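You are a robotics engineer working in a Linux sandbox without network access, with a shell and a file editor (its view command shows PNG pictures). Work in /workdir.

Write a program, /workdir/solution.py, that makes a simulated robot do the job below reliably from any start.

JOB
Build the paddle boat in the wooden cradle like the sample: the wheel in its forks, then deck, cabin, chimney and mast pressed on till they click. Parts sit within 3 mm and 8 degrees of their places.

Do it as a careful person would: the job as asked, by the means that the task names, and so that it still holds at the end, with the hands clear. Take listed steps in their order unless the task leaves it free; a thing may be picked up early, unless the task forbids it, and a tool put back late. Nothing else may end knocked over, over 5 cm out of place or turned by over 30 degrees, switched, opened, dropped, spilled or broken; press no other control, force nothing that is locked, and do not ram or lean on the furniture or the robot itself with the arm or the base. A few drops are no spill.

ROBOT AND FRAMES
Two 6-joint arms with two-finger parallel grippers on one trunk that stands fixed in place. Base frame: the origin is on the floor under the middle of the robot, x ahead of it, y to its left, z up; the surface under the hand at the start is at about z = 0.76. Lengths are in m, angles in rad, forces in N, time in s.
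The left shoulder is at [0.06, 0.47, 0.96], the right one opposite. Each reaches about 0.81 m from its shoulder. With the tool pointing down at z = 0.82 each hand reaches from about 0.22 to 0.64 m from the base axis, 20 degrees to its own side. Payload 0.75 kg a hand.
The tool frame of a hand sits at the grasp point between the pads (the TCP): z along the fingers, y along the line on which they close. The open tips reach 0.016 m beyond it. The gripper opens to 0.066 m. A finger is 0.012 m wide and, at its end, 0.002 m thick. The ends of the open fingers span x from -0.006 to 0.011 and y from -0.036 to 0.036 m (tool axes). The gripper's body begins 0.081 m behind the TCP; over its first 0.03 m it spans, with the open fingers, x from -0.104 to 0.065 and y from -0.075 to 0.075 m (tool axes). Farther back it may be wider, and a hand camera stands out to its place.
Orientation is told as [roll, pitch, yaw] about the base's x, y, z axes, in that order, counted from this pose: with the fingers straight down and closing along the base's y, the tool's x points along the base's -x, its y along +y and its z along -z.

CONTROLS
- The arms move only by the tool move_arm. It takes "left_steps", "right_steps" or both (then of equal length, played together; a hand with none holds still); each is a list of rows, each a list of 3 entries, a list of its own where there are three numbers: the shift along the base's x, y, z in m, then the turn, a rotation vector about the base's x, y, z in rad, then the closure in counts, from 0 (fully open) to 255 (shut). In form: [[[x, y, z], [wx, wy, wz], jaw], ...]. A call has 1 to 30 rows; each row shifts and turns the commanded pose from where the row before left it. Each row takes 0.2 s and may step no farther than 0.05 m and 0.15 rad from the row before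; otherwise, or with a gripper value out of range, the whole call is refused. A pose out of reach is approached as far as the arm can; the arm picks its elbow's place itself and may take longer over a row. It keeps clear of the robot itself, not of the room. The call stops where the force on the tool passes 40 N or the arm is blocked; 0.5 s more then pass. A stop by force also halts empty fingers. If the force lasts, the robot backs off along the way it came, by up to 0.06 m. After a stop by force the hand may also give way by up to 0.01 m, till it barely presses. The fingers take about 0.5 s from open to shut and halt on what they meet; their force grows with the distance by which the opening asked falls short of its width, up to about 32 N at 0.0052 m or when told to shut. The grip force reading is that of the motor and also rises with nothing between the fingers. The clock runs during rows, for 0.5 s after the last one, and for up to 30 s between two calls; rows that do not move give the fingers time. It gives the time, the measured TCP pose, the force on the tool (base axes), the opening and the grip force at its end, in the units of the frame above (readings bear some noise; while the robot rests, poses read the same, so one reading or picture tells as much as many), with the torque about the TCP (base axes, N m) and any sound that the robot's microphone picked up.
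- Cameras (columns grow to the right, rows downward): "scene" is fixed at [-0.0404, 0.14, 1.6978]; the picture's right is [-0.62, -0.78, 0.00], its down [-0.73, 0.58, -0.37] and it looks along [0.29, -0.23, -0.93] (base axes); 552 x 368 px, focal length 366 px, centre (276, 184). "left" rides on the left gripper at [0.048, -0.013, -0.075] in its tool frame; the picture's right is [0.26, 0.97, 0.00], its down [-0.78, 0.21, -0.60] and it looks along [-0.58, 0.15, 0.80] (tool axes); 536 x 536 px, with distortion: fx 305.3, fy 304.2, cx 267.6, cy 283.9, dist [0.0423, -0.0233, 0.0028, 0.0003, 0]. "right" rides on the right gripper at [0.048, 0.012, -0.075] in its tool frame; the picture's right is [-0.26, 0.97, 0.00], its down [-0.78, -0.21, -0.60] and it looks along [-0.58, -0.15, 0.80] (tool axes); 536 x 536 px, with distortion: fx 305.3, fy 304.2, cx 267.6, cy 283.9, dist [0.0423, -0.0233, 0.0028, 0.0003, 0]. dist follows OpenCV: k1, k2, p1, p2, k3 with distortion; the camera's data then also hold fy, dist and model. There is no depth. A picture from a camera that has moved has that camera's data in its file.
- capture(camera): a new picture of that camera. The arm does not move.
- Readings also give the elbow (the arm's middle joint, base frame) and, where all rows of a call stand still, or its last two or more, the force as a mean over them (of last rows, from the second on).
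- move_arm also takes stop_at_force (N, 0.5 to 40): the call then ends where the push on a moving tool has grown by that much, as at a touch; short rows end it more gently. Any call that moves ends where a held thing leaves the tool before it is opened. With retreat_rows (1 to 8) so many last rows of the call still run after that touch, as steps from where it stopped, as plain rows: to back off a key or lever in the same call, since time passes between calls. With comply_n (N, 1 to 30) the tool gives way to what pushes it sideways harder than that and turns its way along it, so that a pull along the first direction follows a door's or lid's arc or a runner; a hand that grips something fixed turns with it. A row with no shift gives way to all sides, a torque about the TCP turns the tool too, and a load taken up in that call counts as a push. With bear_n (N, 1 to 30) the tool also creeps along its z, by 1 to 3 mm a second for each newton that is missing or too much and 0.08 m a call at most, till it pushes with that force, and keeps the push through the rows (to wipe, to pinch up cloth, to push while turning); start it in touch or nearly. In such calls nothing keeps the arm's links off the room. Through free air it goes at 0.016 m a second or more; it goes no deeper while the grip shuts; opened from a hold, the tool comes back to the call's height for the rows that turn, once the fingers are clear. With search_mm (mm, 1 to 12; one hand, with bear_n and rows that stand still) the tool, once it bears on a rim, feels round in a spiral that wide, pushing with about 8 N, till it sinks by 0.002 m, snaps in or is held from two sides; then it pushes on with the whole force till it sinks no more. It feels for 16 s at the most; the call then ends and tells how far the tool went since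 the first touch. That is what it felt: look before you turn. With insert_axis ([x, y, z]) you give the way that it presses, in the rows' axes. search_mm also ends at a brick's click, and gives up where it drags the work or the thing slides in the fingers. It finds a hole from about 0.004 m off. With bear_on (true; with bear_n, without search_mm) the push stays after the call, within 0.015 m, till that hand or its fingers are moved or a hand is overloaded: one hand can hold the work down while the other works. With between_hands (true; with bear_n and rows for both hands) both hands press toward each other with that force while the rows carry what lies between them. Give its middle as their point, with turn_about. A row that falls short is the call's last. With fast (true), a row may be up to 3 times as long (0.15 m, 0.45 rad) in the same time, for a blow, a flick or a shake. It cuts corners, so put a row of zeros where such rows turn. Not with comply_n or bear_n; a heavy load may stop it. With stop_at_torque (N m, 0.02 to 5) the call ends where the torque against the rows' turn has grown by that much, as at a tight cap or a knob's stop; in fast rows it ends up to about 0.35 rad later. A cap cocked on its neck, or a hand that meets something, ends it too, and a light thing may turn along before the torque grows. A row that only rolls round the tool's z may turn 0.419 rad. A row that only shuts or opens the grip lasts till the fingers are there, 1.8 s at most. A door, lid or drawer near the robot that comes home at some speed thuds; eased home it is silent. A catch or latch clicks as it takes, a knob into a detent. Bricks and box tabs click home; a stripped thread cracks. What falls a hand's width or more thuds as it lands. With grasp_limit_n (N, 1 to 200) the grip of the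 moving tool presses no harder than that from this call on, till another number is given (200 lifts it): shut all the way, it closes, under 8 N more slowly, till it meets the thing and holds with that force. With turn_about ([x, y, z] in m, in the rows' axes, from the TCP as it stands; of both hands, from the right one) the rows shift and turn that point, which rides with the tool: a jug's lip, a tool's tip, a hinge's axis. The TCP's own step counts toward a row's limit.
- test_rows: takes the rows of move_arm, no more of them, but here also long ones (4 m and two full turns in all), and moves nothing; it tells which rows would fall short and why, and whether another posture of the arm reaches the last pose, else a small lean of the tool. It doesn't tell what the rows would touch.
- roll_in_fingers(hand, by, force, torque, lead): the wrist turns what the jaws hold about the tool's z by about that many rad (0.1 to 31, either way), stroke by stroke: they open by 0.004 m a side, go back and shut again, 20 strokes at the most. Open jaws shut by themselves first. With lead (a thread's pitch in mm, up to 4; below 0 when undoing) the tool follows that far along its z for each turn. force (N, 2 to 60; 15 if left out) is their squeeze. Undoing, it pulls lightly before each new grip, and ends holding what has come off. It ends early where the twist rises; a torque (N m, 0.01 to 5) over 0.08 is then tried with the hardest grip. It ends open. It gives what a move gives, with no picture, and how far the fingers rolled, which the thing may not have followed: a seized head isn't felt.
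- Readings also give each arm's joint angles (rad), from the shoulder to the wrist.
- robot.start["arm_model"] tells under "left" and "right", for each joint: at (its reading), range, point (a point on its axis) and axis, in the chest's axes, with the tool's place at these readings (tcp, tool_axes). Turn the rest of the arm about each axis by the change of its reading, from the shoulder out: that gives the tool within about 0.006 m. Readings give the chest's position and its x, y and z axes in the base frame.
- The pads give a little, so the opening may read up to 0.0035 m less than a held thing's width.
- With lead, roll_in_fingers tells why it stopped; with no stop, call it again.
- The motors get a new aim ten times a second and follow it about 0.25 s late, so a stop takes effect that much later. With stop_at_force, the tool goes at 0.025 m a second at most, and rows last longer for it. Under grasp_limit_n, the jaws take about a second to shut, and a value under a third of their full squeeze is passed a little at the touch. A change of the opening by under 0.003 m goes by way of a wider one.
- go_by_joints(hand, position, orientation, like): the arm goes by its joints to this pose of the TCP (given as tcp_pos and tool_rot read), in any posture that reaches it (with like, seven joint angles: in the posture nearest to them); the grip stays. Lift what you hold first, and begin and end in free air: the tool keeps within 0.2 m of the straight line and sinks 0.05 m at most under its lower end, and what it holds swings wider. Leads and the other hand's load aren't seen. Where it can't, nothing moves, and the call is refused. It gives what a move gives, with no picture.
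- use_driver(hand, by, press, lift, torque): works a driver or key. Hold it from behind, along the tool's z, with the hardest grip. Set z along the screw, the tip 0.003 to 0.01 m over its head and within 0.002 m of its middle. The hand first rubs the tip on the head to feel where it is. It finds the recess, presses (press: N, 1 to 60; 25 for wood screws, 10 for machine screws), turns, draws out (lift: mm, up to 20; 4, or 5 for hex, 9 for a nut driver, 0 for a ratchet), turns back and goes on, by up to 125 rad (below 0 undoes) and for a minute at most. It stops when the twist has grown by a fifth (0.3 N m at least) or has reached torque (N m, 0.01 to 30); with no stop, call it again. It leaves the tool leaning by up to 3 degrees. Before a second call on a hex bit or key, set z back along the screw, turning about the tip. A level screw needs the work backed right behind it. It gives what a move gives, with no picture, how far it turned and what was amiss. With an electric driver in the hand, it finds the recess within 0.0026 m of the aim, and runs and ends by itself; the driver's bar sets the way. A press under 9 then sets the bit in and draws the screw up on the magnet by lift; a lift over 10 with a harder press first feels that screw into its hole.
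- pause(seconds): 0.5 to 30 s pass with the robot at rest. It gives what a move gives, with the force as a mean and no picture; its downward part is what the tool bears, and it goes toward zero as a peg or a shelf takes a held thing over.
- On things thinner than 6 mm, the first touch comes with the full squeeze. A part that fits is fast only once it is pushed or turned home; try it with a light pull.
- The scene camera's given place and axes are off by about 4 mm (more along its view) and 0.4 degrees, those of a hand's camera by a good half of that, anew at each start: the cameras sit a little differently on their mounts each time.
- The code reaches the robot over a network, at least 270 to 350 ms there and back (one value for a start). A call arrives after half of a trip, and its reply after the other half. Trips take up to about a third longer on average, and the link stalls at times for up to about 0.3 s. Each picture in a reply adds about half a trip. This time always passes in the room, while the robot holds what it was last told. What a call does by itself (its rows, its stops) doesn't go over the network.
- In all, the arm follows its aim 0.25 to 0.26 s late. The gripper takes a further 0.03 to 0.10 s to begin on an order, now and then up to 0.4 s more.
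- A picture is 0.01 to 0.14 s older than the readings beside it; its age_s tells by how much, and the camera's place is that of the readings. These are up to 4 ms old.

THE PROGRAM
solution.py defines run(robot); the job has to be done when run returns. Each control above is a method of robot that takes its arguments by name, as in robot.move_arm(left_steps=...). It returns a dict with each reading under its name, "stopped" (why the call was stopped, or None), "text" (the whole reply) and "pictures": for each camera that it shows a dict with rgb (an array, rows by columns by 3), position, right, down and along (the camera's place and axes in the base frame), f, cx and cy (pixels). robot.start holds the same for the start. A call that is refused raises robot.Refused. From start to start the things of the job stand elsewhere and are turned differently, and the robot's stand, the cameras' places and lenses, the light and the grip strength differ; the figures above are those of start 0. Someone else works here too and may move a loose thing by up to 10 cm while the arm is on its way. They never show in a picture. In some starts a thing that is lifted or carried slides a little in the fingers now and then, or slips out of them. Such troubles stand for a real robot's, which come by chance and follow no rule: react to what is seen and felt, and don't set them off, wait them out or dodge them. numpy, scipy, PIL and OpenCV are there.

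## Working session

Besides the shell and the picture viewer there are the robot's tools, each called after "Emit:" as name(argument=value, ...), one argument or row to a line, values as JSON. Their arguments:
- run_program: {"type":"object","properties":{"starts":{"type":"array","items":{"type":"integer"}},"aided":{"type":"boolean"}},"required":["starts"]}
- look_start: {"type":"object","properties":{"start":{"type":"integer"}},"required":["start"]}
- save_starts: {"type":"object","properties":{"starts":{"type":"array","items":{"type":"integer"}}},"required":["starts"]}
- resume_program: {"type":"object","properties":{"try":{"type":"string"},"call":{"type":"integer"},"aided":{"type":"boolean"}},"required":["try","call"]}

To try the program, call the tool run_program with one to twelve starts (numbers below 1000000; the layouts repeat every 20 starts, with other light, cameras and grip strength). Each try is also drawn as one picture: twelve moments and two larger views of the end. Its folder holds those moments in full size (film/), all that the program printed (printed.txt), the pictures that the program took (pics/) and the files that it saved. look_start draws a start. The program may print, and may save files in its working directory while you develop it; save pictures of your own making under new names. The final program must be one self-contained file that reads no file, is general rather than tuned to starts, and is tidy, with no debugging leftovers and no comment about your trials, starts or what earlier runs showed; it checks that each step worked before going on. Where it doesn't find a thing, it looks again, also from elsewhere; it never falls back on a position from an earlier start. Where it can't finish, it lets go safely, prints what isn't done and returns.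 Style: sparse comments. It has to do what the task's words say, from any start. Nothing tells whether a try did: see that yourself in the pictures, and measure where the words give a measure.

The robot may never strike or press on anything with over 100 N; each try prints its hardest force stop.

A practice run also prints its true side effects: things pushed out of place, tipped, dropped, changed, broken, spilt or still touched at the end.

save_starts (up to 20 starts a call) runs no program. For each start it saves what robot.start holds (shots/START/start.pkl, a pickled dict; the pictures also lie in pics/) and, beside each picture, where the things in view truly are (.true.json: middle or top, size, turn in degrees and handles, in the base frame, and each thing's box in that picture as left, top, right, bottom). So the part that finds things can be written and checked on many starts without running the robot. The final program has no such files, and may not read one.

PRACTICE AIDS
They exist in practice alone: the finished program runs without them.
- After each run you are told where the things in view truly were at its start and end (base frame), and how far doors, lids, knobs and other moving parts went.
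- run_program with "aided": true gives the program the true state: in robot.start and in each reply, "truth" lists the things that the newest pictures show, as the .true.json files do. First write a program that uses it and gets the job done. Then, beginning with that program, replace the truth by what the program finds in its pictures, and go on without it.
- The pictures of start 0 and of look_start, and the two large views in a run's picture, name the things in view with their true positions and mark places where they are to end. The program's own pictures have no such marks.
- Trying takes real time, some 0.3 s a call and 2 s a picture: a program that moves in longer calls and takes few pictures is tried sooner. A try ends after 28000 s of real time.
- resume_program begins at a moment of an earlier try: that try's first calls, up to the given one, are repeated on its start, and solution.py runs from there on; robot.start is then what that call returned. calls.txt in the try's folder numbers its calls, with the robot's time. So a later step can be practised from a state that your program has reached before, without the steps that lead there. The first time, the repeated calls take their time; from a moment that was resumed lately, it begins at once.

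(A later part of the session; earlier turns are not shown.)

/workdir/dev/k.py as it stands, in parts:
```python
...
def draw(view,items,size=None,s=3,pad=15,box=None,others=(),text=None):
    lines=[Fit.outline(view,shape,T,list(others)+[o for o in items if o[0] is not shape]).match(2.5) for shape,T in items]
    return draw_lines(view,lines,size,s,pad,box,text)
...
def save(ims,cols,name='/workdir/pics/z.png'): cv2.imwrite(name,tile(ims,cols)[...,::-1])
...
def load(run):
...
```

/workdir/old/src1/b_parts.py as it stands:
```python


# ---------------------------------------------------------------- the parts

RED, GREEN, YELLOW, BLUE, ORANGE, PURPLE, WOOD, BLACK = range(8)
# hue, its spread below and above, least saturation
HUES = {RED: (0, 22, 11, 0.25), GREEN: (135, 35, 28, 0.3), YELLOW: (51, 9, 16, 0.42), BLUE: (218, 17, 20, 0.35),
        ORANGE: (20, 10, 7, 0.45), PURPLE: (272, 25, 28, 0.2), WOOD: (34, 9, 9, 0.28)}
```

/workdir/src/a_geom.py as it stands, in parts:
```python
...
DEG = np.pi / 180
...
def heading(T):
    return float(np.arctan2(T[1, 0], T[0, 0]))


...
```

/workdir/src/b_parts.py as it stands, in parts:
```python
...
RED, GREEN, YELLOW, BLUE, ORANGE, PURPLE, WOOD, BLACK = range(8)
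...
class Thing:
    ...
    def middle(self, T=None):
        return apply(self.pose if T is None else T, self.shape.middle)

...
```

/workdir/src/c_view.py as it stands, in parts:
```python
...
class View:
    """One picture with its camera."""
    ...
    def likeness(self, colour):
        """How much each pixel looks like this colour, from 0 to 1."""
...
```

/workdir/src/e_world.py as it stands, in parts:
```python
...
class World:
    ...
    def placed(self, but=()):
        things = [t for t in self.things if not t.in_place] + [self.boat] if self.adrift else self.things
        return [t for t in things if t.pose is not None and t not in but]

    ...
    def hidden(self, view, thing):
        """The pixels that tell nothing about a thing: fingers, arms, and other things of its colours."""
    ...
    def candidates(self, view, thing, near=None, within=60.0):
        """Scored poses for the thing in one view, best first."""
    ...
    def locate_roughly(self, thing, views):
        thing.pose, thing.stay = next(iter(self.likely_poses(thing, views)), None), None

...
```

```bash
cd /workdir && cat src/c_view.py
```

```text
# ---------------------------------------------------------------- pictures

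SWELL = 0.15


def ramp(x, lo, hi):
    return np.clip((x - lo) / (hi - lo), 0, 1)


class View:
    """One picture with its camera."""

    def __init__(self, picture):
        self.f = np.array([picture["f"], picture.get("fy", picture["f"])], float)
        self.centre = np.array([picture["cx"], picture["cy"]], float)
        self.dist = np.array(picture.get("dist", np.zeros(5)), float)
        axes = np.array([picture["right"], picture["down"], picture["along"]], float).T
        u, _, vt = np.linalg.svd(axes)
        self.pose = pose(u @ vt, 1000 * np.array(picture["position"], float))
        self.raw = np.asarray(picture["rgb"])[..., :3]
        self.height, self.width = self.raw.shape[:2]
        rgb, burnt = self.balanced(self.raw.astype(np.float32)), self.raw > 251
        self.smooth = cv2.GaussianBlur(np.where(burnt, rgb.max(2, keepdims=True), rgb), (0, 0), 0.7)
        self.hsv = cv2.cvtColor(self.smooth / 255, cv2.COLOR_RGB2HSV)
        self.hsv[..., 1] *= 1 + 0.6 * burnt.sum(2)
        self.maps = {}
        self.blind = np.zeros((self.height, self.width), np.uint8)

    @staticmethod
    def balanced(rgb):
        """The picture with its brightest greys made one and the same light grey."""
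        few = rgb[::4, ::4].reshape(-1, 3)
        top, low = few.max(1), few.min(1)
        pale = few[(top - low < 0.25 * top) & (top < 254) & (top > 75)]
        if len(pale) < 200:
            return rgb
        white = np.median(pale[pale.sum(1) >= np.median(pale.sum(1))], 0)
        return rgb * (200 / white).astype(np.float32)

    def likeness(self, colour):
        """How much each pixel looks like this colour, from 0 to 1."""
        if colour not in self.maps:
            h, s, v = self.hsv[..., 0], self.hsv[..., 1], self.hsv[..., 2]
            if colour == BLACK:
                out = ramp(-v, -0.43, -0.33) * ramp(-s * v, -0.09, -0.05)
            else:
                hue, below, above, sat = HUES[colour]
                d = (h - 10 * (np.minimum(s, 1) - 0.5) - hue + 180) % 360 - 180
                out = (ramp(d, -below - 3, -below + 3) * ramp(-d, -above - 3, -above + 3)
                       * ramp(s, sat - 0.08, sat + 0.08) * ramp(s * v, 0.035, 0.07))
            self.maps[colour] = out.astype(np.float32)
        return self.maps[colour]

    def project(self, P):
        """Pixels of points given in the camera's frame."""
        z = np.maximum(P[..., 2], 1.0)
        x, y = np.clip(P[..., 0] / z, -1.6, 1.6), np.clip(P[..., 1] / z, -1.6, 1.6)
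        k1, k2, p1, p2 = self.dist[:4]
        r2 = x * x + y * y
        near = np.minimum(r2, 2.0)
        k = 1 + k1 * near + k2 * near * near
        return np.stack([x * k + 2 * p1 * x * y + p2 * (r2 + 2 * x * x),
                         y * k + p1 * (r2 + 2 * y * y) + 2 * p2 * x * y], -1) * self.f + self.centre

    def rays(self, pixels):
        K = np.array([[self.f[0], 0, self.centre[0]], [0, self.f[1], self.centre[1]], [0, 0, 1]])
        xy = cv2.undistortPoints(np.asarray(pixels, float).reshape(-1, 1, 2), K, self.dist).reshape(-1, 2)
        return np.c_[xy, np.ones(len(xy))]

    def on_level(self, pixels, z):
        """Where the pixels' rays meet the level z."""
        d = self.rays(pixels) @ self.pose[:3, :3].T
        return self.pose[:3, 3] + d * ((z - self.pose[2, 3]) / np.minimum(d[:, 2], -1e-3))[:, None]

    def pixels(self, P):
        return self.project(apply(inv(self.pose), P))

    def within(self, uv, margin=3):
        return ((uv[..., 0] > margin) & (uv[..., 0] < self.width - 1 - margin)
                & (uv[..., 1] > margin) & (uv[..., 1] < self.height - 1 - margin))

    def paint(self, solids, T, corner=(0, 0), size=None, scale=1.0):
        """Draws solids at the pose T: each pixel holds the colour's number plus one."""
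        out = np.zeros(size or (self.height, self.width), np.uint8)
        P = apply(inv(self.pose) @ T, np.concatenate([s.corners for s in solids]))
        uv = np.round(((self.project(P) + 0.5 - corner) * scale - 0.5) * 8).astype(np.int32)
        ends = np.cumsum([0] + [len(s.corners) for s in solids])
        depth = np.add.reduceat(P[:, 2], ends[:-1]) / np.diff(ends)
        for k in np.argsort(-depth):
            if depth[k] > 0:
                cv2.fillConvexPoly(out, cv2.convexHull(uv[ends[k]:ends[k + 1]]), solids[k].colour + 1, shift=3)
        return out

    def pixels_per_mm(self, point):
        return self.f[0] / max(apply(inv(self.pose), point)[2], 20.0)


def grown(mask, r):
    r = max(int(round(r)), 1)
    return cv2.dilate((mask > 0).astype(np.uint8), cv2.getStructuringElement(cv2.MORPH_ELLIPSE, (2 * r + 1,) * 2))


def sample(image, uv):
    uv = uv.astype(np.float32)
    return cv2.remap(image, uv[..., 0], uv[..., 1], cv2.INTER_LINEAR, borderMode=cv2.BORDER_REPLICATE)


class Outline:
    """The edge points of a shape that a view shows, for a pose T in the camera's frame."""

    def __init__(self, view, shape, T, others=()):
        self.view = view
        self.pitch = shape.step * view.f[0] / max(apply(T, shape.middle)[2], 15)
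        eye = inv(T)[:3, 3]
        points, along, colour = shape.samples(eye)
        P = apply(T, points)
        uv = view.project(P)
        index = np.flatnonzero((P[:, 2] > 15) & view.within(uv))
        if len(index):
            index = index[view.blind[uv[index, 1].astype(int), uv[index, 0].astype(int)] == 0]
        if len(index):
            index = index[shape.first_hit(eye, points[index], 0.12)[0] > 1 - 0.7 / P[index, 2]]
        for other, To in others:
            if len(index):
                back = inv(To)
                index = index[other.first_hit(back[:3, 3], apply(back, P[index]), -0.3)[0] > 1 - 2.5 / P[index, 2]]
        across = np.cross(along[index], unit(points[index] - eye))
        index, across = (a[np.linalg.norm(across, axis=1) > 0.25] for a in (index, across))
        self.index, self.points = index, points[index]
        self.colour, self.length = colour[index], np.linalg.norm(across, axis=1)
        self.rim = np.zeros(len(index), bool)
        self.normal = np.zeros((len(index), 2))
        self.uv = uv[index]
        if not len(index):
            return
        across = unit(across) * (1.5 * P[index, 2] / view.f[0])[:, None]
        colours = np.array([s.colour for s in shape.solids])
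        sides = []
        for sign in (1, -1):
            t, which = shape.first_hit(eye, self.points + sign * across)
            sides.append(np.where(np.isfinite(t), colours[which], -1))
        flip = (sides[0] == self.colour) & (sides[1] != self.colour)
        self.rim = (sides[0] == self.colour) != (sides[1] == self.colour)
        across[flip] *= -1
        tangent = unit(view.project(apply(T, self.points + 0.2 * along[index])) - self.uv)
        self.normal = np.c_[-tangent[:, 1], tangent[:, 0]]
        outward = view.project(apply(T, self.points + across)) - self.uv
        self.normal *= np.sign((self.normal * outward).sum(1) + 1e-9)[:, None]
        self.points += shape.rounding(eye, len(points))[index]
        self.uv = view.project(apply(T, self.points))

    def match(self, reach, inner=True):
        """Seeks each point's edge along its normal. Sets the places found and their weights."""
        view, n = self.view, len(self.index)
        self.found, self.weight, self.offset = self.uv.copy(), np.zeros(n), np.zeros(n)
        if not n:
            return self
        pitch = 0.5 if reach < 6 else 1.0
        s = np.arange(-reach - 3, reach + 3.01, pitch)
        line = self.uv[:, None] + s[None, :, None] * self.normal[:, None]
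        side = np.c_[-self.normal[:, 1], self.normal[:, 0]][:, None]
        rgb = sum(sample(view.smooth, line + k * side) for k in (-1.2, 0, 1.2)) / 3
        like = np.zeros((n, len(s)), np.float32)
        for c in np.unique(self.colour):
            like[self.colour == c] = sample(view.likeness(c), line[self.colour == c])
        hidden = sample(view.blind, line).astype(bool) | ~view.within(line, 0)
        a, b = int(round(1 / pitch)), int(round(2.5 / pitch))
        mid = slice(b, len(s) - b)
        slope = np.linalg.norm(np.roll(rgb, -a, 1) - np.roll(rgb, a, 1), axis=2)
        peak = ((slope >= np.roll(slope, 1, 1)) & (slope > np.roll(slope, -1, 1)))[:, mid]
        inside, outside = like[:, :-2 * b], like[:, 2 * b:]
        level = slope[:, mid] / (12 + 0.15 * np.linalg.norm(rgb[:, mid], axis=2))
        strength = np.minimum(level, 1.0)
        rim = strength * np.clip(inside - outside + 0.15 * inside, 0, 1) * (0.8 + 0.05 * np.minimum(level, 4))
        rim = np.maximum(rim, 0.25 * strength * (1 - outside) * (level > 0.4) * inner)
        crease = 0.5 * strength * (0.5 + 0.5 * np.maximum(inside, outside)) * (level > 0.2) * inner
        score = np.where(self.rim[:, None], rim, crease) * peak * ~hidden[:, mid] * (np.abs(s[mid]) <= reach)
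        best = (score * np.exp(-0.5 * (s[mid] / (0.7 * reach)) ** 2)).argmax(1)
        rows = np.arange(n)
        lo, top, hi = (slope[rows, best + b + k] for k in (-1, 0, 1))
        self.offset = s[best + b] + pitch * np.clip(0.5 * (lo - hi) / np.minimum(lo - 2 * top + hi, -1e-6), -1, 1)
        self.found = self.uv + self.offset[:, None] * self.normal
        self.weight = np.where(score[rows, best] > 0.08, score[rows, best], 0)
        return self

    def shares(self):
        """How much of the outline each point stands for; edges that fall together count as one."""
        d = self.uv[None] - self.uv[:, None]
        across, along = (np.abs((d * n[:, None]).sum(2)) for n in (self.normal, self.normal[:, ::-1] * (1, -1)))
        together = (across < 1.8) & (along <= self.pitch * self.length[:, None] / 2) & self.rim & self.rim[:, None]
        return self.length / np.maximum((together & (self.normal @ self.normal.T > 0.9)).sum(1), 1)

    def misses(self, T):
        return ((self.view.project(apply(T, self.points)) - self.found) * self.normal).sum(1)

    def slopes(self, T):
        """How the misses change with a nudge of T."""
        P = apply(T, self.points)
        g = np.stack([((self.view.project(P + 0.01 * e) - self.view.project(P)) * self.normal).sum(1) / 0.01
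                      for e in np.eye(3)], 1)
        return np.c_[g, np.cross(P - T[:3, 3], g)]


class Fit:
    """A shape's pose, drawn onto the edges in one or more views.

    firm is the inverse covariance of the first guess; others are shapes, with their poses, that may hide it.
    """

    def __init__(self, views, shape, T, firm, reaches=(8, 5, 3, 2), others=()):
        anchor, swell = T, 0.0
        self.info = np.zeros((6, 6))
        for reach in reaches:
            lines = [self.outline(view, shape, T, others).match(reach, inner=reach < 5) for view in views]
            if sum(np.count_nonzero(line.weight) for line in lines) < 6:
                break
            for k in range(4):
                H, g = np.zeros((7, 7)), np.zeros(7)
                for line in lines:
                    seen = inv(line.view.pose) @ T
                    r = line.misses(seen) + swell * line.rim
                    w = line.weight / (1 + (r / max(0.45, reach / (2.0 + k))) ** 2) ** 2 / max(0.7, reach / 3) ** 2
                    J = np.c_[line.slopes(seen) @ both_ways(line.view.pose).T, line.rim]
                    H += J.T @ (J * w[:, None])
                    g += J.T @ (w * r)
                H[6, 6] += SWELL ** -2
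                g[6] += swell * SWELL ** -2
                self.info = H[:6, :6] - np.outer(H[:6, 6], H[6, :6]) / H[6, 6]
                H[:6, :6] += firm
                g[:6] += firm @ gap(T, anchor)
                d = -np.linalg.solve(H, g)
                T, swell = nudged(T, d), swell + d[6]
        self.pose = T
        self.lines = [self.outline(view, shape, T, others).match(2.5) for view in views]
        rim = self.rim = np.concatenate([line.rim for line in self.lines])
        hit = self.hit = np.concatenate([(line.weight > 0.12) & (np.abs(line.offset) < 1.3) for line in self.lines])
        self.count, self.expected = int((hit & rim).sum()), int(rim.sum())
        self.share = self.count / max(self.expected, 1)
        self.inner = int((hit & ~rim).sum()) / max(int((~rim).sum()), 10)

    def merit(self):
        worth = np.where(self.rim, np.where(self.hit, 1, -0.7), np.where(self.hit, 0.4, -0.2))
        return float(np.concatenate([line.shares() for line in self.lines]) @ worth)

    @staticmethod
    def outline(view, shape, T, others):
        back = inv(view.pose)
        return Outline(view, shape, back @ T, [(other, back @ To) for other, To in others])


class Patch:
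    """The piece of a view around a point, as far as it has a thing's colours."""

    def __init__(self, view, thing, point, hidden, seed=None):
        self.view, self.thing = view, thing
        radius = thing.shape.radius * view.pixels_per_mm(point)
        self.scale = min(1.0, 45 / radius)
        self.margin = int(0.5 * radius * self.scale) + 2
        half = int(1.9 * radius + 6)
        self.corner = np.round(view.pixels(point)).astype(int) - half
        self.size = (int(2 * half * self.scale),) * 2
        warp = np.c_[np.eye(2), 0.5 - self.corner] * self.scale - [[0, 0, 0.5]]

        def cut(image):
            image = cv2.GaussianBlur(image.astype(np.float32), (0, 0), 0.35 / self.scale)
            return cv2.warpAffine(image, warp, self.size)

        self.free = cut(hidden == 0)
        self.like = {c: cut(view.likeness(c)) * self.free for c in thing.colours}
        self.total = {c: float((like * (1 if seed is None else cut(seed))).sum()) for c, like in self.like.items()}
        self.total.pop(BLACK, None)

    def paint(self, T):
        return self.view.paint(self.thing.shape.solids, T, self.corner, self.size, self.scale)

    def overlap(self, T):
        """How well the thing at T covers its colour, from 0 to 1, and the share of it that is in sight."""
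        labels = self.paint(T)
        own = np.isin(labels, np.add(self.thing.colours, 1))
        common = {c: like[labels == c + 1].sum() for c, like in self.like.items()}
        seen, left = self.free[own].sum(), sum(max(total - common[c], 0) for c, total in self.total.items())
        return sum(common.values()) / max(seen + left, 1), seen / max(own.sum(), 1)

    def slide(self, T):
        """Shifts the thing over the table to where it covers its colour best."""
        m = self.margin
        labels = self.paint(T)[m:-m, m:-m]
        masks = {c: (labels == c + 1).astype(np.float32) for c in self.like}
        common = {c: cv2.matchTemplate(self.like[c], masks[c], cv2.TM_CCORR) for c in masks}
        left = sum(np.maximum(total - common[c], 0) for c, total in self.total.items())
        whole = sum(masks.values())
        seen = cv2.matchTemplate(self.free, whole, cv2.TM_CCORR)
        score = sum(common.values()) / (0.9 * seen + 0.1 * whole.sum() + left + 1)
        dy, dx = np.unravel_index(score.argmax(), score.shape)
        middle = self.thing.middle(T)
        moved = self.view.on_level([self.view.pixels(middle) + np.array([dx - m, dy - m]) / self.scale], middle[2])
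        return float(score[dy, dx]), shift(*(moved[0] - middle)) @ T


def blobs(view, thing, hidden, level):
    """Spots of the thing's colours that are big enough: their places on the level and their masks."""
    like = sum(view.likeness(c) for c in thing.colours if c != BLACK) * (hidden == 0)
    scale = view.pixels_per_mm(view.on_level([view.centre], level)[0])
    count, labels = cv2.connectedComponents(grown(like > 0.5, min(3 * scale, 4)))
    weights = np.bincount(labels.ravel(), like.ravel(), count)
    out = []
    for k in [k for k in np.argsort(-weights) if k and weights[k] > 5][:60]:
        rows, columns = np.nonzero((labels == k) & (like > 0.5))
        point = view.on_level([(columns.mean(), rows.mean())], level)[0]
        if 0.02 < weights[k] / (thing.shape.radius * view.pixels_per_mm(point)) ** 2 < 12:
            out.append((point, labels == k))
    return out


def guesses(view, thing, point, seed, hidden, level, rests=None):
    """Poses in which the thing would make this spot of colour, each with its score, best first."""
    patch = Patch(view, thing, point, hidden, grown(seed, 8 * view.pixels_per_mm(point)))
    pixel, out = view.pixels(point), []
    for R in thing.rests[:rests]:
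        height = thing.middle(thing.resting(R, 0, 0, level))[2]
        x, y = view.on_level([pixel], height)[0, :2]
        upright = abs(R[2, 2]) > 0.99
        turns = 1 if upright and thing.round else 24 // len(thing.twins) if upright else 24
        tried = [patch.slide(thing.resting(rot_z(k * 15 * DEG) @ R, x, y, level)) for k in range(turns)]
        peaks = [t for k, t in enumerate(tried) if t[0] >= max(tried[k - 1][0], tried[(k + 1) % turns][0])]
        for _, T in sorted(peaks, key=lambda t: -t[0])[:2]:
            for step in (6, 3):
                place = thing.middle(T)[:2]
                spun = [thing.resting(rot_z(a * DEG) @ T[:3, :3], *place, level) for a in (0, -step, step)]
                score, T = max((patch.slide(S) for S in spun), key=lambda t: t[0])
            out.append((score, T))
    return sorted(out, key=lambda t: -t[0])
```

```bash
cd /workdir && cat dev/k.py | head -80; sed -n 330,550p src/e_world.py
```

```text
import glob,os,pickle,json,sys,time
for _f in sorted(glob.glob(os.environ.get('SRC','/workdir/src')+'/*.py')):
    exec(compile(open(_f).read(),_f,'exec'))
sys.path.insert(0,'/workdir/dev')
from zoom import tile
np.set_printoptions(precision=1,suppress=True,linewidth=200)
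def draw(view,items,size=None,s=3,pad=15,box=None,others=(),text=None):
    lines=[Fit.outline(view,shape,T,list(others)+[o for o in items if o[0] is not shape]).match(2.5) for shape,T in items]
    return draw_lines(view,lines,size,s,pad,box,text)
def draw_lines(view,lines,size=None,s=3,pad=15,box=None,text=None):
    uv=np.concatenate([l.uv for l in lines]+[np.zeros((0,2))])
    if not len(uv): uv=np.array([[100.,100],[400,300]])
    lo=np.maximum(uv.min(0)-pad,0).astype(int); hi=np.minimum(uv.max(0)+pad,[view.width,view.height]).astype(int)
    if box is not None: lo,hi=np.array(box[:2]),np.array(box[2:])
    if size: s=size/max(hi-lo)
    im=cv2.resize(np.ascontiguousarray(view.raw[lo[1]:hi[1],lo[0]:hi[0]]),None,fx=s,fy=s,interpolation=cv2.INTER_CUBIC)
    for line in lines:
      for u,r,w,o in zip(line.uv,line.rim,line.weight,line.offset):
        q=(u-lo+.5)*s-.5; good=w>0.1 and abs(o)<1.2
        col=((0,255,255) if r else (255,255,255)) if good else ((255,0,255) if r else (0,0,0))
        cv2.circle(im,(int(q[0]*4),int(q[1]*4)),4 if s>1.5 else 2,col,-1,cv2.LINE_AA,2)
    if text: cv2.putText(im,text,(3,12),0,0.42,(0,0,0),3); cv2.putText(im,text,(3,12),0,0.42,(255,255,0),1)
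    return im
def save(ims,cols,name='/workdir/pics/z.png'): cv2.imwrite(name,tile(ims,cols)[...,::-1])
def start(n): return pickle.load(open(f'/workdir/shots/{n}/start.pkl','rb'))
def truth(n):
    T={}
    for c in('scene','left','right'):
        for t in json.load(open(f'/workdir/shots/{n}/pics/000_{c}.true.json'))['things']: T[t['name'].split()[-1]]=t
    return T
def load(run):
    d=(glob.glob(f'/workdir/runs/{run}')+glob.glob(f'/workdir/runs/{run}*'))[0]; L=pickle.load(open(d+'/log.pkl','rb')); L['dir']=d
    files=[f for f in sorted(glob.glob(d+'/pics/*.png'),key=lambda f:int(os.path.basename(f).split('_')[0])) if not os.path.basename(f).startswith('000')]
    caps=[(k['camera'],r) for n,k,r in L['log'] if n=='capture']
    if len(files)>len(caps): files=[f for f in files if True][len(files)-len(caps):] if all(c in f for f,(c,_) in zip(files[len(files)-len(caps):],caps)) else files[:len(caps)]
    for f,(c,r) in zip(files,caps):
        assert c in f
        r['pictures'][c]['rgb']=np.ascontiguousarray(cv2.imread(f)[...,::-1])
    return L
def shots(L):
    """(index, camera, picture, reading) of each capture"""
    out=[]; r=L['start']
    for i,(n,k,rep) in enumerate(L['log']):
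        if n=='capture': out.append((i,k['camera'],rep['pictures'][k['camera']],r))
        elif not isinstance(rep,str): r=rep
    return out
class Still:
    def __init__(s,L): s.start=L['start']
def residuals(W,thing=None):
    for st in W.stays:
        if thing is not None and st is not thing.stay: continue
        for arm,q,seen,w in st.sights:
            C=arm.hand(q)@arm.mount; r=gap(C@seen,st.pose); A=both_ways(C)
            print('  ',arm.side[0],np.round(r[:3],2),np.round(r[3:]/DEG,2),'chi2 %.1f'%(r@A@w@A.T@r))
np.set_printoptions(precision=2)
LOG=[]
def dbg(*a):
    a=[x for x in a if x is not None]
    if a and os.environ.get('DBG'): print(*[round(float(x),2) if isinstance(x,(float,np.floating)) else x for x in a])
def mmdeg(g): return np.round(g/[1,1,1,DEG,DEG,DEG],1)
if os.path.exists('/workdir/pics/z.png'): os.remove('/workdir/pics/z.png')

def dbg2(*a):
    if os.environ.get('DBG')=='2': dbg(*a)

    def seated(self, views):
        """Measures the boat in trued views. Tells whether it sits in the cradle, for all that they show."""
        boat, seat, others = self.boat, self.cradle.pose, self.in_front(self.boat)
        if not views or self.on_cradle(self.deck):
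            return True
        fit = Fit(views, boat.shape, seat, SEATED, (5, 3, 2), others)
        if fit.share < 0.8:
            starts = [seat @ pose(rot_x(a * DEG) @ rot_y(b * DEG), (-b, 0, abs(a + b) / 2)) for a, b in LISTS]
            loose = max((Fit(views, boat.shape, T, firmness(4, 5), (12, 8, 5, 3, 2), others) for T in starts),
                        key=lambda f: f.merit)
            fit = loose if loose.merit > fit.merit + 0.2 * fit.expected else fit
        dbg("  seat", mmdeg(gap(inv(seat) @ fit.pose, np.eye(4))), fit.share, fit.count)
        self.settle_boat(fit.pose)
        return fit.expected < 100 or (fit.share > 0.5 and self.alike(boat, fit.pose, seat, 2.8, 3))

    def fit_fitted(self, views, part, starts):
        """The best fit of a part from these starts, each a pose and a firmness; the mast may be turned anyhow."""
        return max((Fit(views, part.shape, T @ pose(rot_z(a * DEG)), firm, (8, 5, 3, 2), self.in_front(part))
                    for T, firm in starts for a in (ROLLS if part is self.mast else (0,))), key=lambda f: f.merit)

    def fit_held(self, views, part, hand, T, firm, others):
        """Fits a part that is at about T; firm holds about the hand's fingertips."""
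        to_part = lever(T[:3, 3] - hand[:3, 3]) @ both_ways(hand)
        spread = to_part @ np.linalg.inv(firm) @ to_part.T
        spread[3:, 3:] += (part is self.mast) * (12 * DEG) ** 2 * np.outer(T[:3, 2], T[:3, 2])
        return Fit(views, part.shape, T, np.linalg.inv(spread), (16, 11, 7, 5, 3, 2), others)

    def seek_held(self, views, part, hand, T, firm, others):
        """The best fit of a part that may have slid or turned in the hand."""
        def worth(fit):
            # Of fits that are about as good, the one with the least slip is the likeliest.
            roll = min(abs(heading(inv(T) @ fit.pose)) / DEG, 30) * (part is self.mast)
            return fit.merit - 0.006 * fit.expected * (norm(part.middle(fit.pose) - part.middle(T)) + 0.6 * roll)

        down, rolls = sliding_way(hand), ROLLS if part is self.mast else (0,)
        slips = [pose(rot_y(degrees * DEG), mm * down + aside * cross(Y, down)) for mm, aside, degrees in SLIPS]
        best = max((self.fit_held(views, part, hand, T @ pose(rot_z(a * DEG)), firm, others) for a in rolls), key=worth)
        rolled = T @ pose(rot_z(heading(inv(T) @ best.pose))) if part is self.mast and best.share > 0.6 else T
        for S in slips + [pose(rot_z(degrees * DEG)) for degrees in (12, -12)]:
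            if best.share < 0.86:
                start = hand @ S @ inv(hand) @ rolled
                best = max(best, self.fit_held(views, part, hand, start, firm, others), key=worth)
        return best

    def measure_grip(self, arm, views):
        """Finds how the part sits in the fingers; the first view is the hand's own. Tells whether it is there."""
        part, hand = arm.held, arm.hand(views[0].q)
        down = np.r_[sliding_way(hand), 0, 0, 0]
        spread = np.linalg.inv(firmness((0.8, 0.6, 0.8) if len(views) == 1 else 2.5, (2, 3, 2)))
        firm = np.linalg.inv(spread + 2.5 ** 2 * np.outer(down, down))
        if len(views) == 1 and part in (self.chimney, self.mast):
            firm += depth_kept(views[0], hand)
        fit = self.seek_held(views, part, hand, hand @ arm.taken, firm, self.in_front(part))
        if fit.share < 0.55 or fit.count < 14:
            return False
        arm.grip = inv(hand) @ fit.pose
        if len(views) > 1 or not self.alike(part, arm.grip, arm.taken, 2.5, 6):
            dbg("  slid" if len(views) == 1 else "  watched", mmdeg(gap(arm.grip, arm.taken)), fit.share)
            arm.taken = arm.grip
        return True

    # -------- room

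    def room(self, shape, T, but=()):
        """The gap between a shape at T and the things on the table or the robot's trunk."""
        return min([max(trunk_gap(shape, T), 0)] + [distance(shape, T, t.shape, t.pose) for t in self.placed(but)])

    def on_cradle(self, part):
        """Whether a loose part lies where the boat is to be built."""
        if part.pose is None or part.in_place:
            return False
        return distance(part.shape, part.pose, BERTH, self.cradle.pose) < 1

    def note_table(self, views):
        """Maps the bare table: what is pale in the views and lies among the things that stand on it."""
        size = ((WORK_AREA[1] - WORK_AREA[0]) / CELL).astype(int)
        cells = np.stack(np.meshgrid(*map(np.arange, size), indexing="ij"), -1)
        ground = np.dstack([WORK_AREA[0] + CELL * cells, np.full(size, TABLE)])
        pale, seen = np.zeros(size), np.zeros(size)
        for view in views:
            uv = view.pixels(ground)
            free = view.within(uv) & (sample(view.blind, uv) == 0)
            hsv = sample(view.hsv, uv)
            pale += free & (hsv[..., 1] < 0.22) & (hsv[..., 2] > 0.4)
            seen += free
        feet = np.concatenate([apply(t.pose, t.shape.corners) for t in self.placed()])
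        self.feet = np.r_[self.feet, feet[:, 1::-1]]
        among, known = np.zeros(size, np.uint8), np.zeros(size, np.uint8)
        cv2.fillConvexPoly(among, cv2.convexHull(((self.feet - WORK_AREA[0, ::-1]) / CELL).astype(np.int32)), 1)
        for thing in self.placed():
            corners = (apply(thing.pose, thing.shape.corners)[:, :2] - WORK_AREA[0]) / CELL
            cv2.fillConvexPoly(known, cv2.convexHull(corners[:, ::-1].astype(np.int32)), 1)
        bare = cv2.medianBlur(((pale > 0.4 * seen) | (grown(known, 12 / CELL) > 0)).astype(np.uint8), 5)
        self.uncluttered = cv2.distanceTransform(bare, cv2.DIST_L2, 3) * CELL
        self.table = cv2.distanceTransform(bare & grown(among, 10 / CELL), cv2.DIST_L2, 3) * CELL

    @staticmethod
    def least_on(chart, points):
        cells = np.clip(((points[:, :2] - WORK_AREA[0]) / CELL).astype(int), 0, np.subtract(chart.shape, 1))
        return chart[cells[:, 0], cells[:, 1]].min()

    def is_bare(self, part, T):
        return self.least_on(self.table, apply(T, part.shape.corners)) > 8 and self.room(part.shape, T, [part]) > 12

    def bare_spots(self, part):
        """Places for the part's middle on the bare table, each with the room there is round it."""
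        out, least = [], min(part.shape.high - part.shape.low) / 2 + 14
        others = self.placed([part])
        for x, y in itertools.product(*(np.arange(*WORK_AREA[:, k], 25.0) for k in (0, 1))):
            spare = min(self.least_on(self.table, np.array([[x, y]])), TRUNK.depth([(x, y, TABLE)])[0] - 35)
            for t in others if spare > least else ():
                local = apply(inv(t.pose), (x, y, TABLE + 8))
                spare = min(spare, norm(local - np.clip(local, t.shape.low, t.shape.high)))
            if spare > least:
                out.append((x, y, spare - least))
        return out

    def gaps(self, arm, H, opening, but=()):
        """The gaps from the hand at H, with what it holds, to the things and the other hand, and to the table."""
        shapes = [(hand_shape(round(opening)), H)] + ([(arm.held.shape, H @ arm.grip)] if arm.held else [])
        other = self.other(arm)
        theirs = [(hand_shape(round(other.width)), other.hand())]
        theirs += [(other.held.shape, other.hand() @ other.grip)] if other.held else []
        least = min(min([self.room(s, T, but)] + [distance(s, T, *o) for o in theirs]) for s, T in shapes)
        return least, min(apply(T, s.corners)[:, 2].min() for s, T in shapes) - TABLE

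    def other(self, arm):
        return self.arms[1 - self.arms.index(arm)]

    def route(self, arm, goal, opening):
        """Readings through which the arm gets to the goal with room to spare, as low as it can."""
        def spare(q):
            things, table = self.gaps(arm, arm.hand(q), opening)
            return min(things, table - 18)

        start = arm.q
        ends = [(arm.hand(q)[:3, 3], spare(q) - 1.5) for q in (start, goal)]

        def clear(a, b, margin):
            step = gap(arm.hand(a), arm.hand(b))
            n = int(norm(step[:3]) / (margin + 1) + norm(step[3:]) / 0.15) + 2
            for k in sorted(range(1, n + 1), key=lambda k: abs(k - n / 2)):
                q = a + (b - a) * k / n
                tip = arm.hand(q)[:3, 3]
                if spare(q) < min([margin] + [least + max(norm(tip - p) - 10, 0) * margin / 70 for p, least in ends]):
                    return False
            return True

        def risen(q):
            H = arm.hand(q)
            ups = [q + k * LIFT for k in (0.06, 0.12, 0.2, 0.3, 0.42)]
            ups += [arm.solve(shift(z=z) @ H) for z in (45, 100)]
            ups += [arm.solve(shift(0, aside * arm.sign, 40) @ H @ shift(z=-50)) for aside in (0, 70)]
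            return [q] + [up for up in ups if up is not None and arm.allows(up)]

        ups = sorted(itertools.product(risen(start), risen(goal)), key=lambda ab: sum(arm.hand(q)[2, 3] for q in ab))
        for margin in (17, 7):
            upright = functools.cache(lambda a, b: a == b or clear(np.array(a), np.array(b), margin))
            for a, b in ups:
                if upright(tuple(start), tuple(a)) and upright(tuple(b), tuple(goal)) and clear(a, b, margin):
                    return [leg for leg in ((start, a), (a, b), (b, goal)) if norm(leg[0] - leg[1]) > 1e-6]
        return None

    def travel(self, arm, H, opening=None):
        goal = arm.solve(H)
        legs = None if goal is None else self.route(arm, goal, max(arm.width, opening or 0))
        if legs is None:
            raise Trouble("there is no free way for the hand")
        if opening is not None:
            arm.jaw = jaw_counts(opening)
        arm.follow([q for a, b in legs for q in arm.eased(a, b, 30 if arm.held else 40)] or [goal])

    def park(self, arm):
        H = pose(attitude(-0.5 * arm.sign), (300, 400 * arm.sign, TABLE + 230))
        if norm(arm.hand()[:3, 3] - H[:3, 3]) > 40:
            self.travel(arm, H, None if arm.held else 66)

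    def viewpoint(self, arm, point, reach, before=(), but=(), spread=False, leans=(-30, -15, 0, 15, 30)):
        """A pose from which the hand's camera sees the point well, unlike the poses before."""
        ray = arm.mount[:3, :3] @ unit([0, -0.46, 1])
        facing = np.arctan2(*(point - arm.shoulder)[1::-1])
        found = []
        for turn, lean, far in itertools.product(range(-150, 151, 30), leans, (1, 1.25)):
            R = attitude(facing + turn * DEG, lean * DEG)
            H = pose(R, point - R @ (arm.mount[:3, 3] + ray * reach * far))
            q = arm.solve(H)
            if q is None or apply(H, (0, 0, -216))[2] < TABLE + 165:
                continue
            cost = 0.5 * arm.strain(q) + 0.15 * norm(q - arm.q) + 2 * (far - 1) + 0.3 * (1 + (R @ ray)[2]) / 0.2
            for B in before:
                cost += 3 * max(0, 1 - angle_between(R @ ray, B[:3, :3] @ ray) / (42 * DEG))
                cost += spread * 2 * max(0, 1 - norm(gap(H, B)[3:]) / (75 * DEG))
            found.append((cost, H))
        other = self.other(arm)
        screens = [(t.shape, inv(t.pose), -8) for t in self.placed(but) if t is self.sample or t.in_place]
        screens += [(hand_shape(round(other.width)), inv(other.hand()), 0), (TRUNK, np.eye(4), -8)]
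        for _, H in sorted(found, key=lambda t: t[0]):
            eye = (H @ arm.mount)[:3, 3]
            blocked = any(shape.first_hit(apply(back, eye), apply(back, [point]), margin)[0][0] < 0.9
                          for shape, back, margin in screens)
            things, table = self.gaps(arm, H, 66)
            if not blocked and things > 22 and table > 45 and self.route(arm, arm.solve(H), 66) is not None:
                return H
        return None

    def views_of(self, arm, point, reach, count, but=(), spread=False, before=()):
        self.park(self.other(arm))
        poses, views = list(before), []
        for _ in range(count):
            H = self.viewpoint(arm, point, reach, poses, but, spread)
            if H is not None:
                self.travel(arm, H, 66)
                poses.append(H)
                views.append(arm.view())
        return views

    def nearest_arm(self, point):
        return min(self.arms, key=lambda a: norm(point - a.shoulder) + 1000 * (a.held is not None))
```

```bash
cd /workdir && sed -n 95,241p src/b_parts.py; ls shots | wc -l; ls shots | head -50 | tr '\n' ' '; echo; ls runs/*/pics/004_scene.png 2>/dev/null | wc -l; ls -d runs/*/pics | wc -l
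```

```text
    for s in (1, -1):
        tip, near, far = s * width / 2, s * (width / 2 + 6), s * (width / 2 + 28.6)
        wedge = loft(at_height(rectangle(-26.8, 17.2, near, far), -61.3),
                     at_height(rectangle(-4.95, 5, tip, tip + s * 1.8), 0), BLACK)
        wedge.edges = wedge.edges[4:]
        knuckle = cylinder(8, 2.8, 23.5, BLACK).moved(pose(rot_x(-s * np.pi / 2), (23, near, -73)))
        solids += [wedge, blank(knuckle), blank(box(-28, 24, near + 2.5 * s, far, -97, -61.3, BLACK))]
    return solids


@functools.cache
def hand_shape(width):
    """The fingers, their rail, the camera, the motor and the wrist."""
    body = [(-28, 22, -76, 76, -128, -97), (20, 63, -28, 28, -115, -84), (-108, -25, -42, 42, -160, -97),
            (-35, 30, -35, 35, -250, -128)]
    return Shape(finger_solids(width) + [box(*sides, BLACK) for sides in body], step=5)


class Grip:
    """A way to hold a part: the hand's pose in the part's frame and the opening to come with."""

    def __init__(self, point, closing, coming, width, opening, fits, cost=0.0):
        y, z = unit(closing), unit(coming)
        self.pose = pose(np.c_[cross(y, z), y, z], point)
        self.width, self.opening, self.fits, self.cost = width, opening, fits, cost
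        self.leeway = 3.5 + 0.05 * width


def grips_about(closing, degrees, point, width, opening, fits, beyond=0.0, cost=0.0):
    """Grips from above the part, tilted about the closing line, with the camera on either side."""
    out = []
    for a in degrees:
        coming = rot(unit(closing) * a * DEG) @ -UP
        tips = np.array(point, float) + beyond * coming
        out += [Grip(tips, s * np.array(closing), coming, width, opening, fits, cost) for s in (1, -1)]
    return out


X, Y = np.eye(3)[:2]
TILTS = (0, 10, -10, 20, -20, 30, -30, 40, -40)
UNDER = (180, 160, -160, 140, -140)
ASIDE = (90, -90, 70, -70, 110, -110)


def hull_grips():
    out = grips_about(Y, TILTS, (-3, 0, 15), 53.1, 66, True)
    for x in (-25, 20):
        out += grips_about(Y, UNDER, (x, 0, 13), 53.1, 66, False)
        out += grips_about(Y, (0, 20, -20), (x, 0, 15), 53.1, 66, False)
        out += [Grip((x, s * 17, 13.8), k * UP, -s * Y, 27, 46, False, 1) for s in (1, -1) for k in (1, -1)]
    return out


def boat_grips():
    return [g for x in (0, -20, 20) for g in grips_about(Y, TILTS[:7], (x, 0, 17), 53.1, 66, True, cost=abs(x) / 30)]


def deck_grips():
    out = []
    for x in (0, -25, 22):
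        out += grips_about(Y, TILTS, (x, 0, -4.3), 53.1, 66, True, cost=abs(x) / 50)
        out += grips_about(Y, UNDER, (x, 0, -1.8), 53.1, 66, False)
    return out


def wheel_grips():
    return [Grip((-13, 0, 0), UP, X, 33.8, 50, True)] + grips_about(Y, (0, 25), (0, 0, 10), 37, 58, False)


def cabin_grips():
    out = []
    for closing, width, cost in ((Y, 31.6, 0), (X, 36, 0.2)):
        out += grips_about(closing, TILTS, (0, 0, 9), width, width + 22, True, cost=cost)
        out += grips_about(closing, ASIDE + UNDER + (55, -55), (0, 0, 11), width - 0.5, width + 22, False)
    return out


def chimney_grips():
    out = grips_about(Y, (0, 10, 20, 30, 40), (0, 0, 21), 17.4, 40, True)
    for z, cost in ((10, 0), (22, 0.4)):
        out += grips_about(Y, (90, 70, 110), (0, 0, z), 17.4, 36, False, beyond=4, cost=cost)
    return out + grips_about(Y, (180, 160), (0, 0, 12), 17.4, 40, False)


def mast_grips():
    out = grips_about(Y, TILTS[:7], (0, 0, 48), 6, 26, True)
    for a in range(0, 180, 6):
        for z, cost in ((21, 0), (14.5, 0.4), (27, 0.3), (31, 0.7)):
            out += grips_about(rot_z(a * DEG) @ X, ASIDE[:4], (0, 0, z), 6, 22, False, beyond=2.6, cost=cost)
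    return out


class Thing:
    """Something on the table. downs are the directions in its own frame in which it can lie."""

    def __init__(self, name, shape, colours, downs=(-UP,), home=None, grips=(), spins=1, ends=1):
        self.name, self.shape, self.colours = name, shape, colours
        self.rests = [turn_onto(unit(d), -UP) for d in downs]
        self.home, self.grips = home, grips
        self.twins = [pose(rot_x(np.pi * e) @ rot_z(2 * np.pi * k / spins)) for e in range(ends) for k in range(spins)]
        self.round = spins > 2
        self.pose = None
        self.stay = None
        self.in_place = self.clicked = False
        self.tried, self.dead_ends, self.misses = [], [], 0

    def middle(self, T=None):
        return apply(self.pose if T is None else T, self.shape.middle)

    def note_try(self, held, T):
        self.tried.append((held, self.middle(T)))

    def note_pick(self):
        self.tried = [(held, np.full(3, np.inf)) for held, _ in self.tried]
        self.clicked, self.misses = False, 0

    def doubt(self, held, T):
        """The cost of a hand's pose in the thing's frame that was tried in vain, above all with the thing at T."""
        return sum(2 if norm(place - self.middle(T)) < 15 else 0.2 for S, place in self.tried
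                   if norm(S[:3, 3] - held[:3, 3]) < 5 and abs(S[:3, 1] @ held[:3, 1]) > 0.9)

    def resting(self, R, x, y, level):
        """The pose with this turn in which its middle is over x, y and it stands on the level."""
        middle = R @ self.shape.middle
        return pose(R, (x - middle[0], y - middle[1], level - (self.shape.corners @ R[2]).min()))


def make_parts():
    """The parts in the order in which they are fitted."""
    on_deck = [shift(x, 0, DECK_TOP + z) for x, z in ((0, 0), (CABIN_X, 0.4), (CHIMNEY_X, 0), (MAST_X, 0))]
    cabin_downs = (-UP, UP, (1, 0, -0.08), (0, 1, -0.08), (0.58, 0, -0.81), (0, 0.6, -0.8))
    mast_downs = [(-np.sin(a * DEG), np.cos(a * DEG), 0.04) for a in (6, 174, -40, -90, -140, 35, 145)]
    mast_downs.append((-0.917, 0, -0.4))
    return [
        Thing("hull", hull_shape(), [RED], (-UP, UP, Y, -Y), np.eye(4), hull_grips()),
        Thing("wheel", wheel_shape(), [GREEN], (X, (0.54, 0, -0.84)),
              pose(rot_x(np.pi / 2), (SLOT_X, 0, SLOT_Z + 2.4)), wheel_grips(), 36, 2),
        Thing("deck", deck_shape(), [YELLOW], (-UP, UP), on_deck[0], deck_grips()),
        Thing("cabin", cabin_shape(), [BLUE], cabin_downs, on_deck[1], cabin_grips(), 2),
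        Thing("chimney", chimney_shape(), [ORANGE, BLACK], (-UP, (1, 0, -0.016), UP), on_deck[2],
              chimney_grips(), 24),
        Thing("mast", mast_shape(), [PURPLE], mast_downs, on_deck[3], mast_grips())]


def sample_shape(parts):
    stand = Shape([box(-70.7, 70.7, -27.6, 27.6, -20.5, 0, WOOD)])
    return joined([(p.shape, p.home) for p in parts] + [(stand, np.eye(4))], 2.5)
20
0 1 10 11 12 13 14 15 16 17 18 19 2 3 4 5 6 7 8 9 
10
10
```

```bash
cd /workdir/dev && cat ../keep/r7016/004_scene.json; ls ../keep/r7016 | head -12; cat > t40.py <<'E'
from k import *
def pic(f):
    d=json.load(open(f[:-4]+'.json')); d['rgb']=np.ascontiguousarray(cv2.imread(f)[...,::-1]); return d
ims=[]
for f in ['004','018','033']:
    v=View(pic(f'/workdir/keep/r7016/{f}_scene.png'))
    W=World(None,[])
    for t in W.things[:3]:
        c=W.candidates(v,t)
        print(f,t.name,[(round(s,2),np.round(t.middle(T)[:2]).tolist(),round(heading(T)/DEG)) for s,T in c[:6]])
        W.locate_roughly(t,[v])
        if t is W.sample: hid=W.hidden(v,W.cradle)
    if f=='004':
        ims+=[draw(v,[(t.shape,t.pose) for t in W.placed()],s=1.6,box=(0,0,v.width,v.height))]
        m=np.dstack([v.likeness(WOOD)*255,v.likeness(ORANGE)*255,hid*160]).astype(np.uint8)
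        ims+=[cv2.resize(m,ims[0].shape[1::-1])]
save(ims,1)
E
python t40.py
```

```text
{"position": [-0.0432, 0.0247, 1.7512], "right": [0.2024, -0.9793, 0.0], "down": [-0.9158, -0.1892, -0.3543], "along": [0.3469, 0.0717, -0.9351], "f": 505.5, "cx": 276.0, "cy": 184.0, "age_s": 0.079}000_left.json
000_left.png
000_right.json
000_right.png
000_scene.json
000_scene.png
004_scene.json
004_scene.png
007_left.json
007_left.png
009_left.json
009_left.png
004 sample [(0.46, [504.0, 189.0], -90), (0.39, [502.0, 190.0], -90), (0.26, [290.0, -70.0], -93), (0.26, [505.0, 168.0], 105), (0.25, [514.0, 192.0], -111), (0.23, [296.0, -91.0], -33)]
004 cradle [(0.96, [743.0, 314.0], 18), (0.76, [696.0, 332.0], 90), (0.55, [770.0, -255.0], 0), (0.46, [374.0, 125.0], 90), (0.41, [512.0, 197.0], 87), (0.41, [512.0, 197.0], 87)]
004 rack [(0.9, [524.0, 168.0], 93), (0.9, [523.0, 175.0], 84), (0.81, [789.0, -279.0], 87), (0.8, [687.0, 255.0], 153), (0.72, [520.0, 172.0], 105), (0.71, [698.0, 269.0], 114)]
018 sample [(0.46, [503.0, 191.0], -90), (0.38, [502.0, 189.0], -90), (0.26, [290.0, -71.0], -93), (0.26, [503.0, 167.0], 102), (0.25, [514.0, 192.0], -111), (0.23, [295.0, -86.0], -27)]
018 cradle [(0.96, [743.0, 314.0], 18), (0.76, [696.0, 332.0], 90), (0.51, [761.0, -256.0], 0), (0.48, [374.0, 123.0], 93), (0.42, [513.0, 204.0], 87), (0.41, [512.0, 195.0], 90)]
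018 rack [(0.91, [524.0, 168.0], 93), (0.9, [522.0, 174.0], 84), (0.8, [683.0, 256.0], 153), (0.71, [518.0, 172.0], 111), (0.7, [707.0, 271.0], 102), (0.59, [790.0, -404.0], -9)]
033 sample [(0.2, [497.0, 189.0], -33), (0.16, [525.0, 310.0], 69), (0.13, [541.0, 300.0], 51), (0.13, [291.0, -74.0], -90), (0.12, [292.0, -100.0], 90), (0.1, [290.0, -94.0], -75)]
033 cradle [(1.0, [585.0, -266.0], 174), (1.0, [589.0, -284.0], 21), (0.94, [742.0, 316.0], 3), (0.89, [523.0, -279.0], 102), (0.86, [638.0, 118.0], 87), (0.84, [573.0, -260.0], 114)]
033 rack [(1.0, [251.0, -369.0], 78), (0.99, [489.0, 32.0], 159), (0.99, [763.0, -237.0], 174), (0.99, [472.0, 48.0], 123), (0.96, [489.0, 36.0], 12), (0.95, [716.0, -230.0], 171)]
```

View /workdir/pics/z.png

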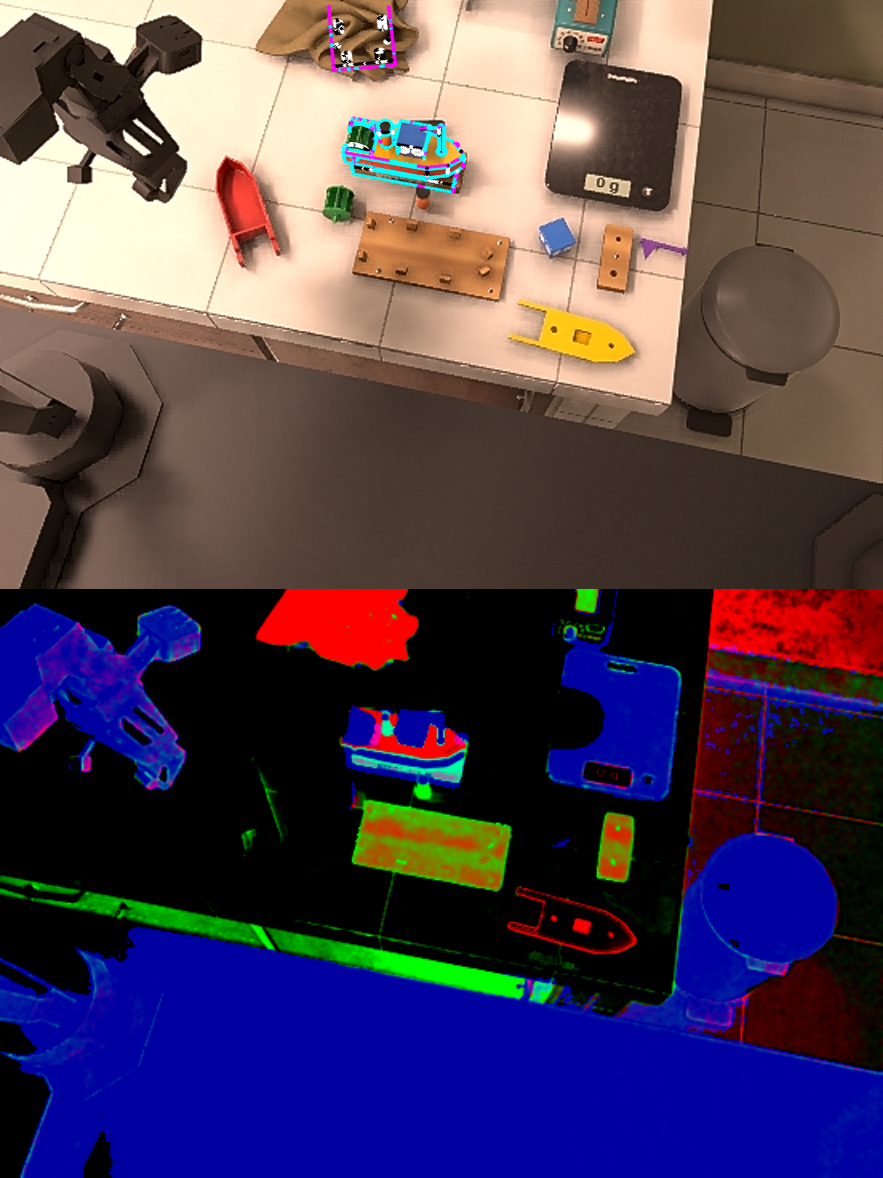

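```bash
cd /workdir/dev && cat > t41.py <<'E'
from k import *
def pic(f):
    d=json.load(open(f[:-4]+'.json')); d['rgb']=np.ascontiguousarray(cv2.imread(f)[...,::-1]); return d
def old_white(rgb):
    few = rgb[::4, ::4].reshape(-1, 3).astype(float)
    top, low = few.max(1), few.min(1)
    pale = few[(top - low < 0.25 * top) & (top < 254) & (top > 75)]
    if len(pale) < 200: return len(pale),None
    return len(pale),np.median(pale[pale.sum(1) >= np.median(pale.sum(1))], 0)
ims=[]
for f in sorted(glob.glob('/workdir/keep/r7016/*.png'))[:16]:
    p=pic(f); r=p['rgb']; print(os.path.basename(f),old_white(r), r[150:160,60:70].reshape(-1,3).mean(0),r[100:110,310:320].reshape(-1,3).mean(0),r[155:165,260:280].reshape(-1,3).mean(0) if 'scene' in f else '')
    ims.append(cv2.resize(r,(276,184 if 'scene' in f else 276)))
save(ims[:8],4)
E
python t41.py; df -h /workdir | tail -1; du -sh ../shots
```

```text
000_left.png (11770, array([203., 204., 199.])) [138.12 135.27 129.42] [192.15 191.21 186.34] 
000_right.png (8749, array([221., 228., 234.])) [183.82 189.99 190.26] [226.43 231.11 236.33] 
000_scene.png (196, None) [254.68 254.72 225.71] [176.06 154.54 133.12] [152.38  93.27  49.7 ]
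004_scene.png (203, array([253., 233., 203.])) [254.67 254.77 224.64] [254.72 227.5  197.46] [184.03 113.95  62.69]
007_left.png (11175, array([220., 222., 216.])) [169.86 170.02 164.04] [115.05 107.5  103.03] 
009_left.png (9381, array([171., 172., 167.])) [92.47 92.56 84.03] [138.98 108.85  69.64] 
013_right.png (9613, array([175., 178., 180.])) [110.95 114.21 110.6 ] [105.96 110.82 104.68] 
016_right.png (9108, array([208., 214., 221.])) [77.62 80.71 76.71] [238.22 201.62  48.8 ] 
018_scene.png (202, array([253., 233., 204.])) [254.86 254.75 224.11] [254.75 226.42 196.32] [182.54 112.95  62.09]
021_left.png (11116, array([203., 205., 200.])) [153.96 154.57 148.58] [84.39 76.14 72.68] 
023_left.png (9559, array([176., 177., 172.])) [90.98 91.36 82.48] [152.49 120.25  76.88] 
027_right.png (9455, array([148., 151., 152.])) [115.81 119.14 115.36] [110.2  115.3  108.55] 
030_right.png (9524, array([202., 208., 214.])) [72.22 74.74 70.99] [219.43 185.49  43.88] 
033_scene.png (199, None) [254.7  254.73 223.82] [254.8  226.08 196.11] [182.78 113.19  62.21]
036_left.png (10942, array([197., 198., 194.])) [151.4  151.68 145.81] [96.04 90.22 85.84] 
038_left.png (10053, array([193., 194., 189.])) [102.44 102.34  92.9 ] [161.02 126.43  81.58] 
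/dev/vda        252G  3.0G   79G   4% /
65M	../shots
```

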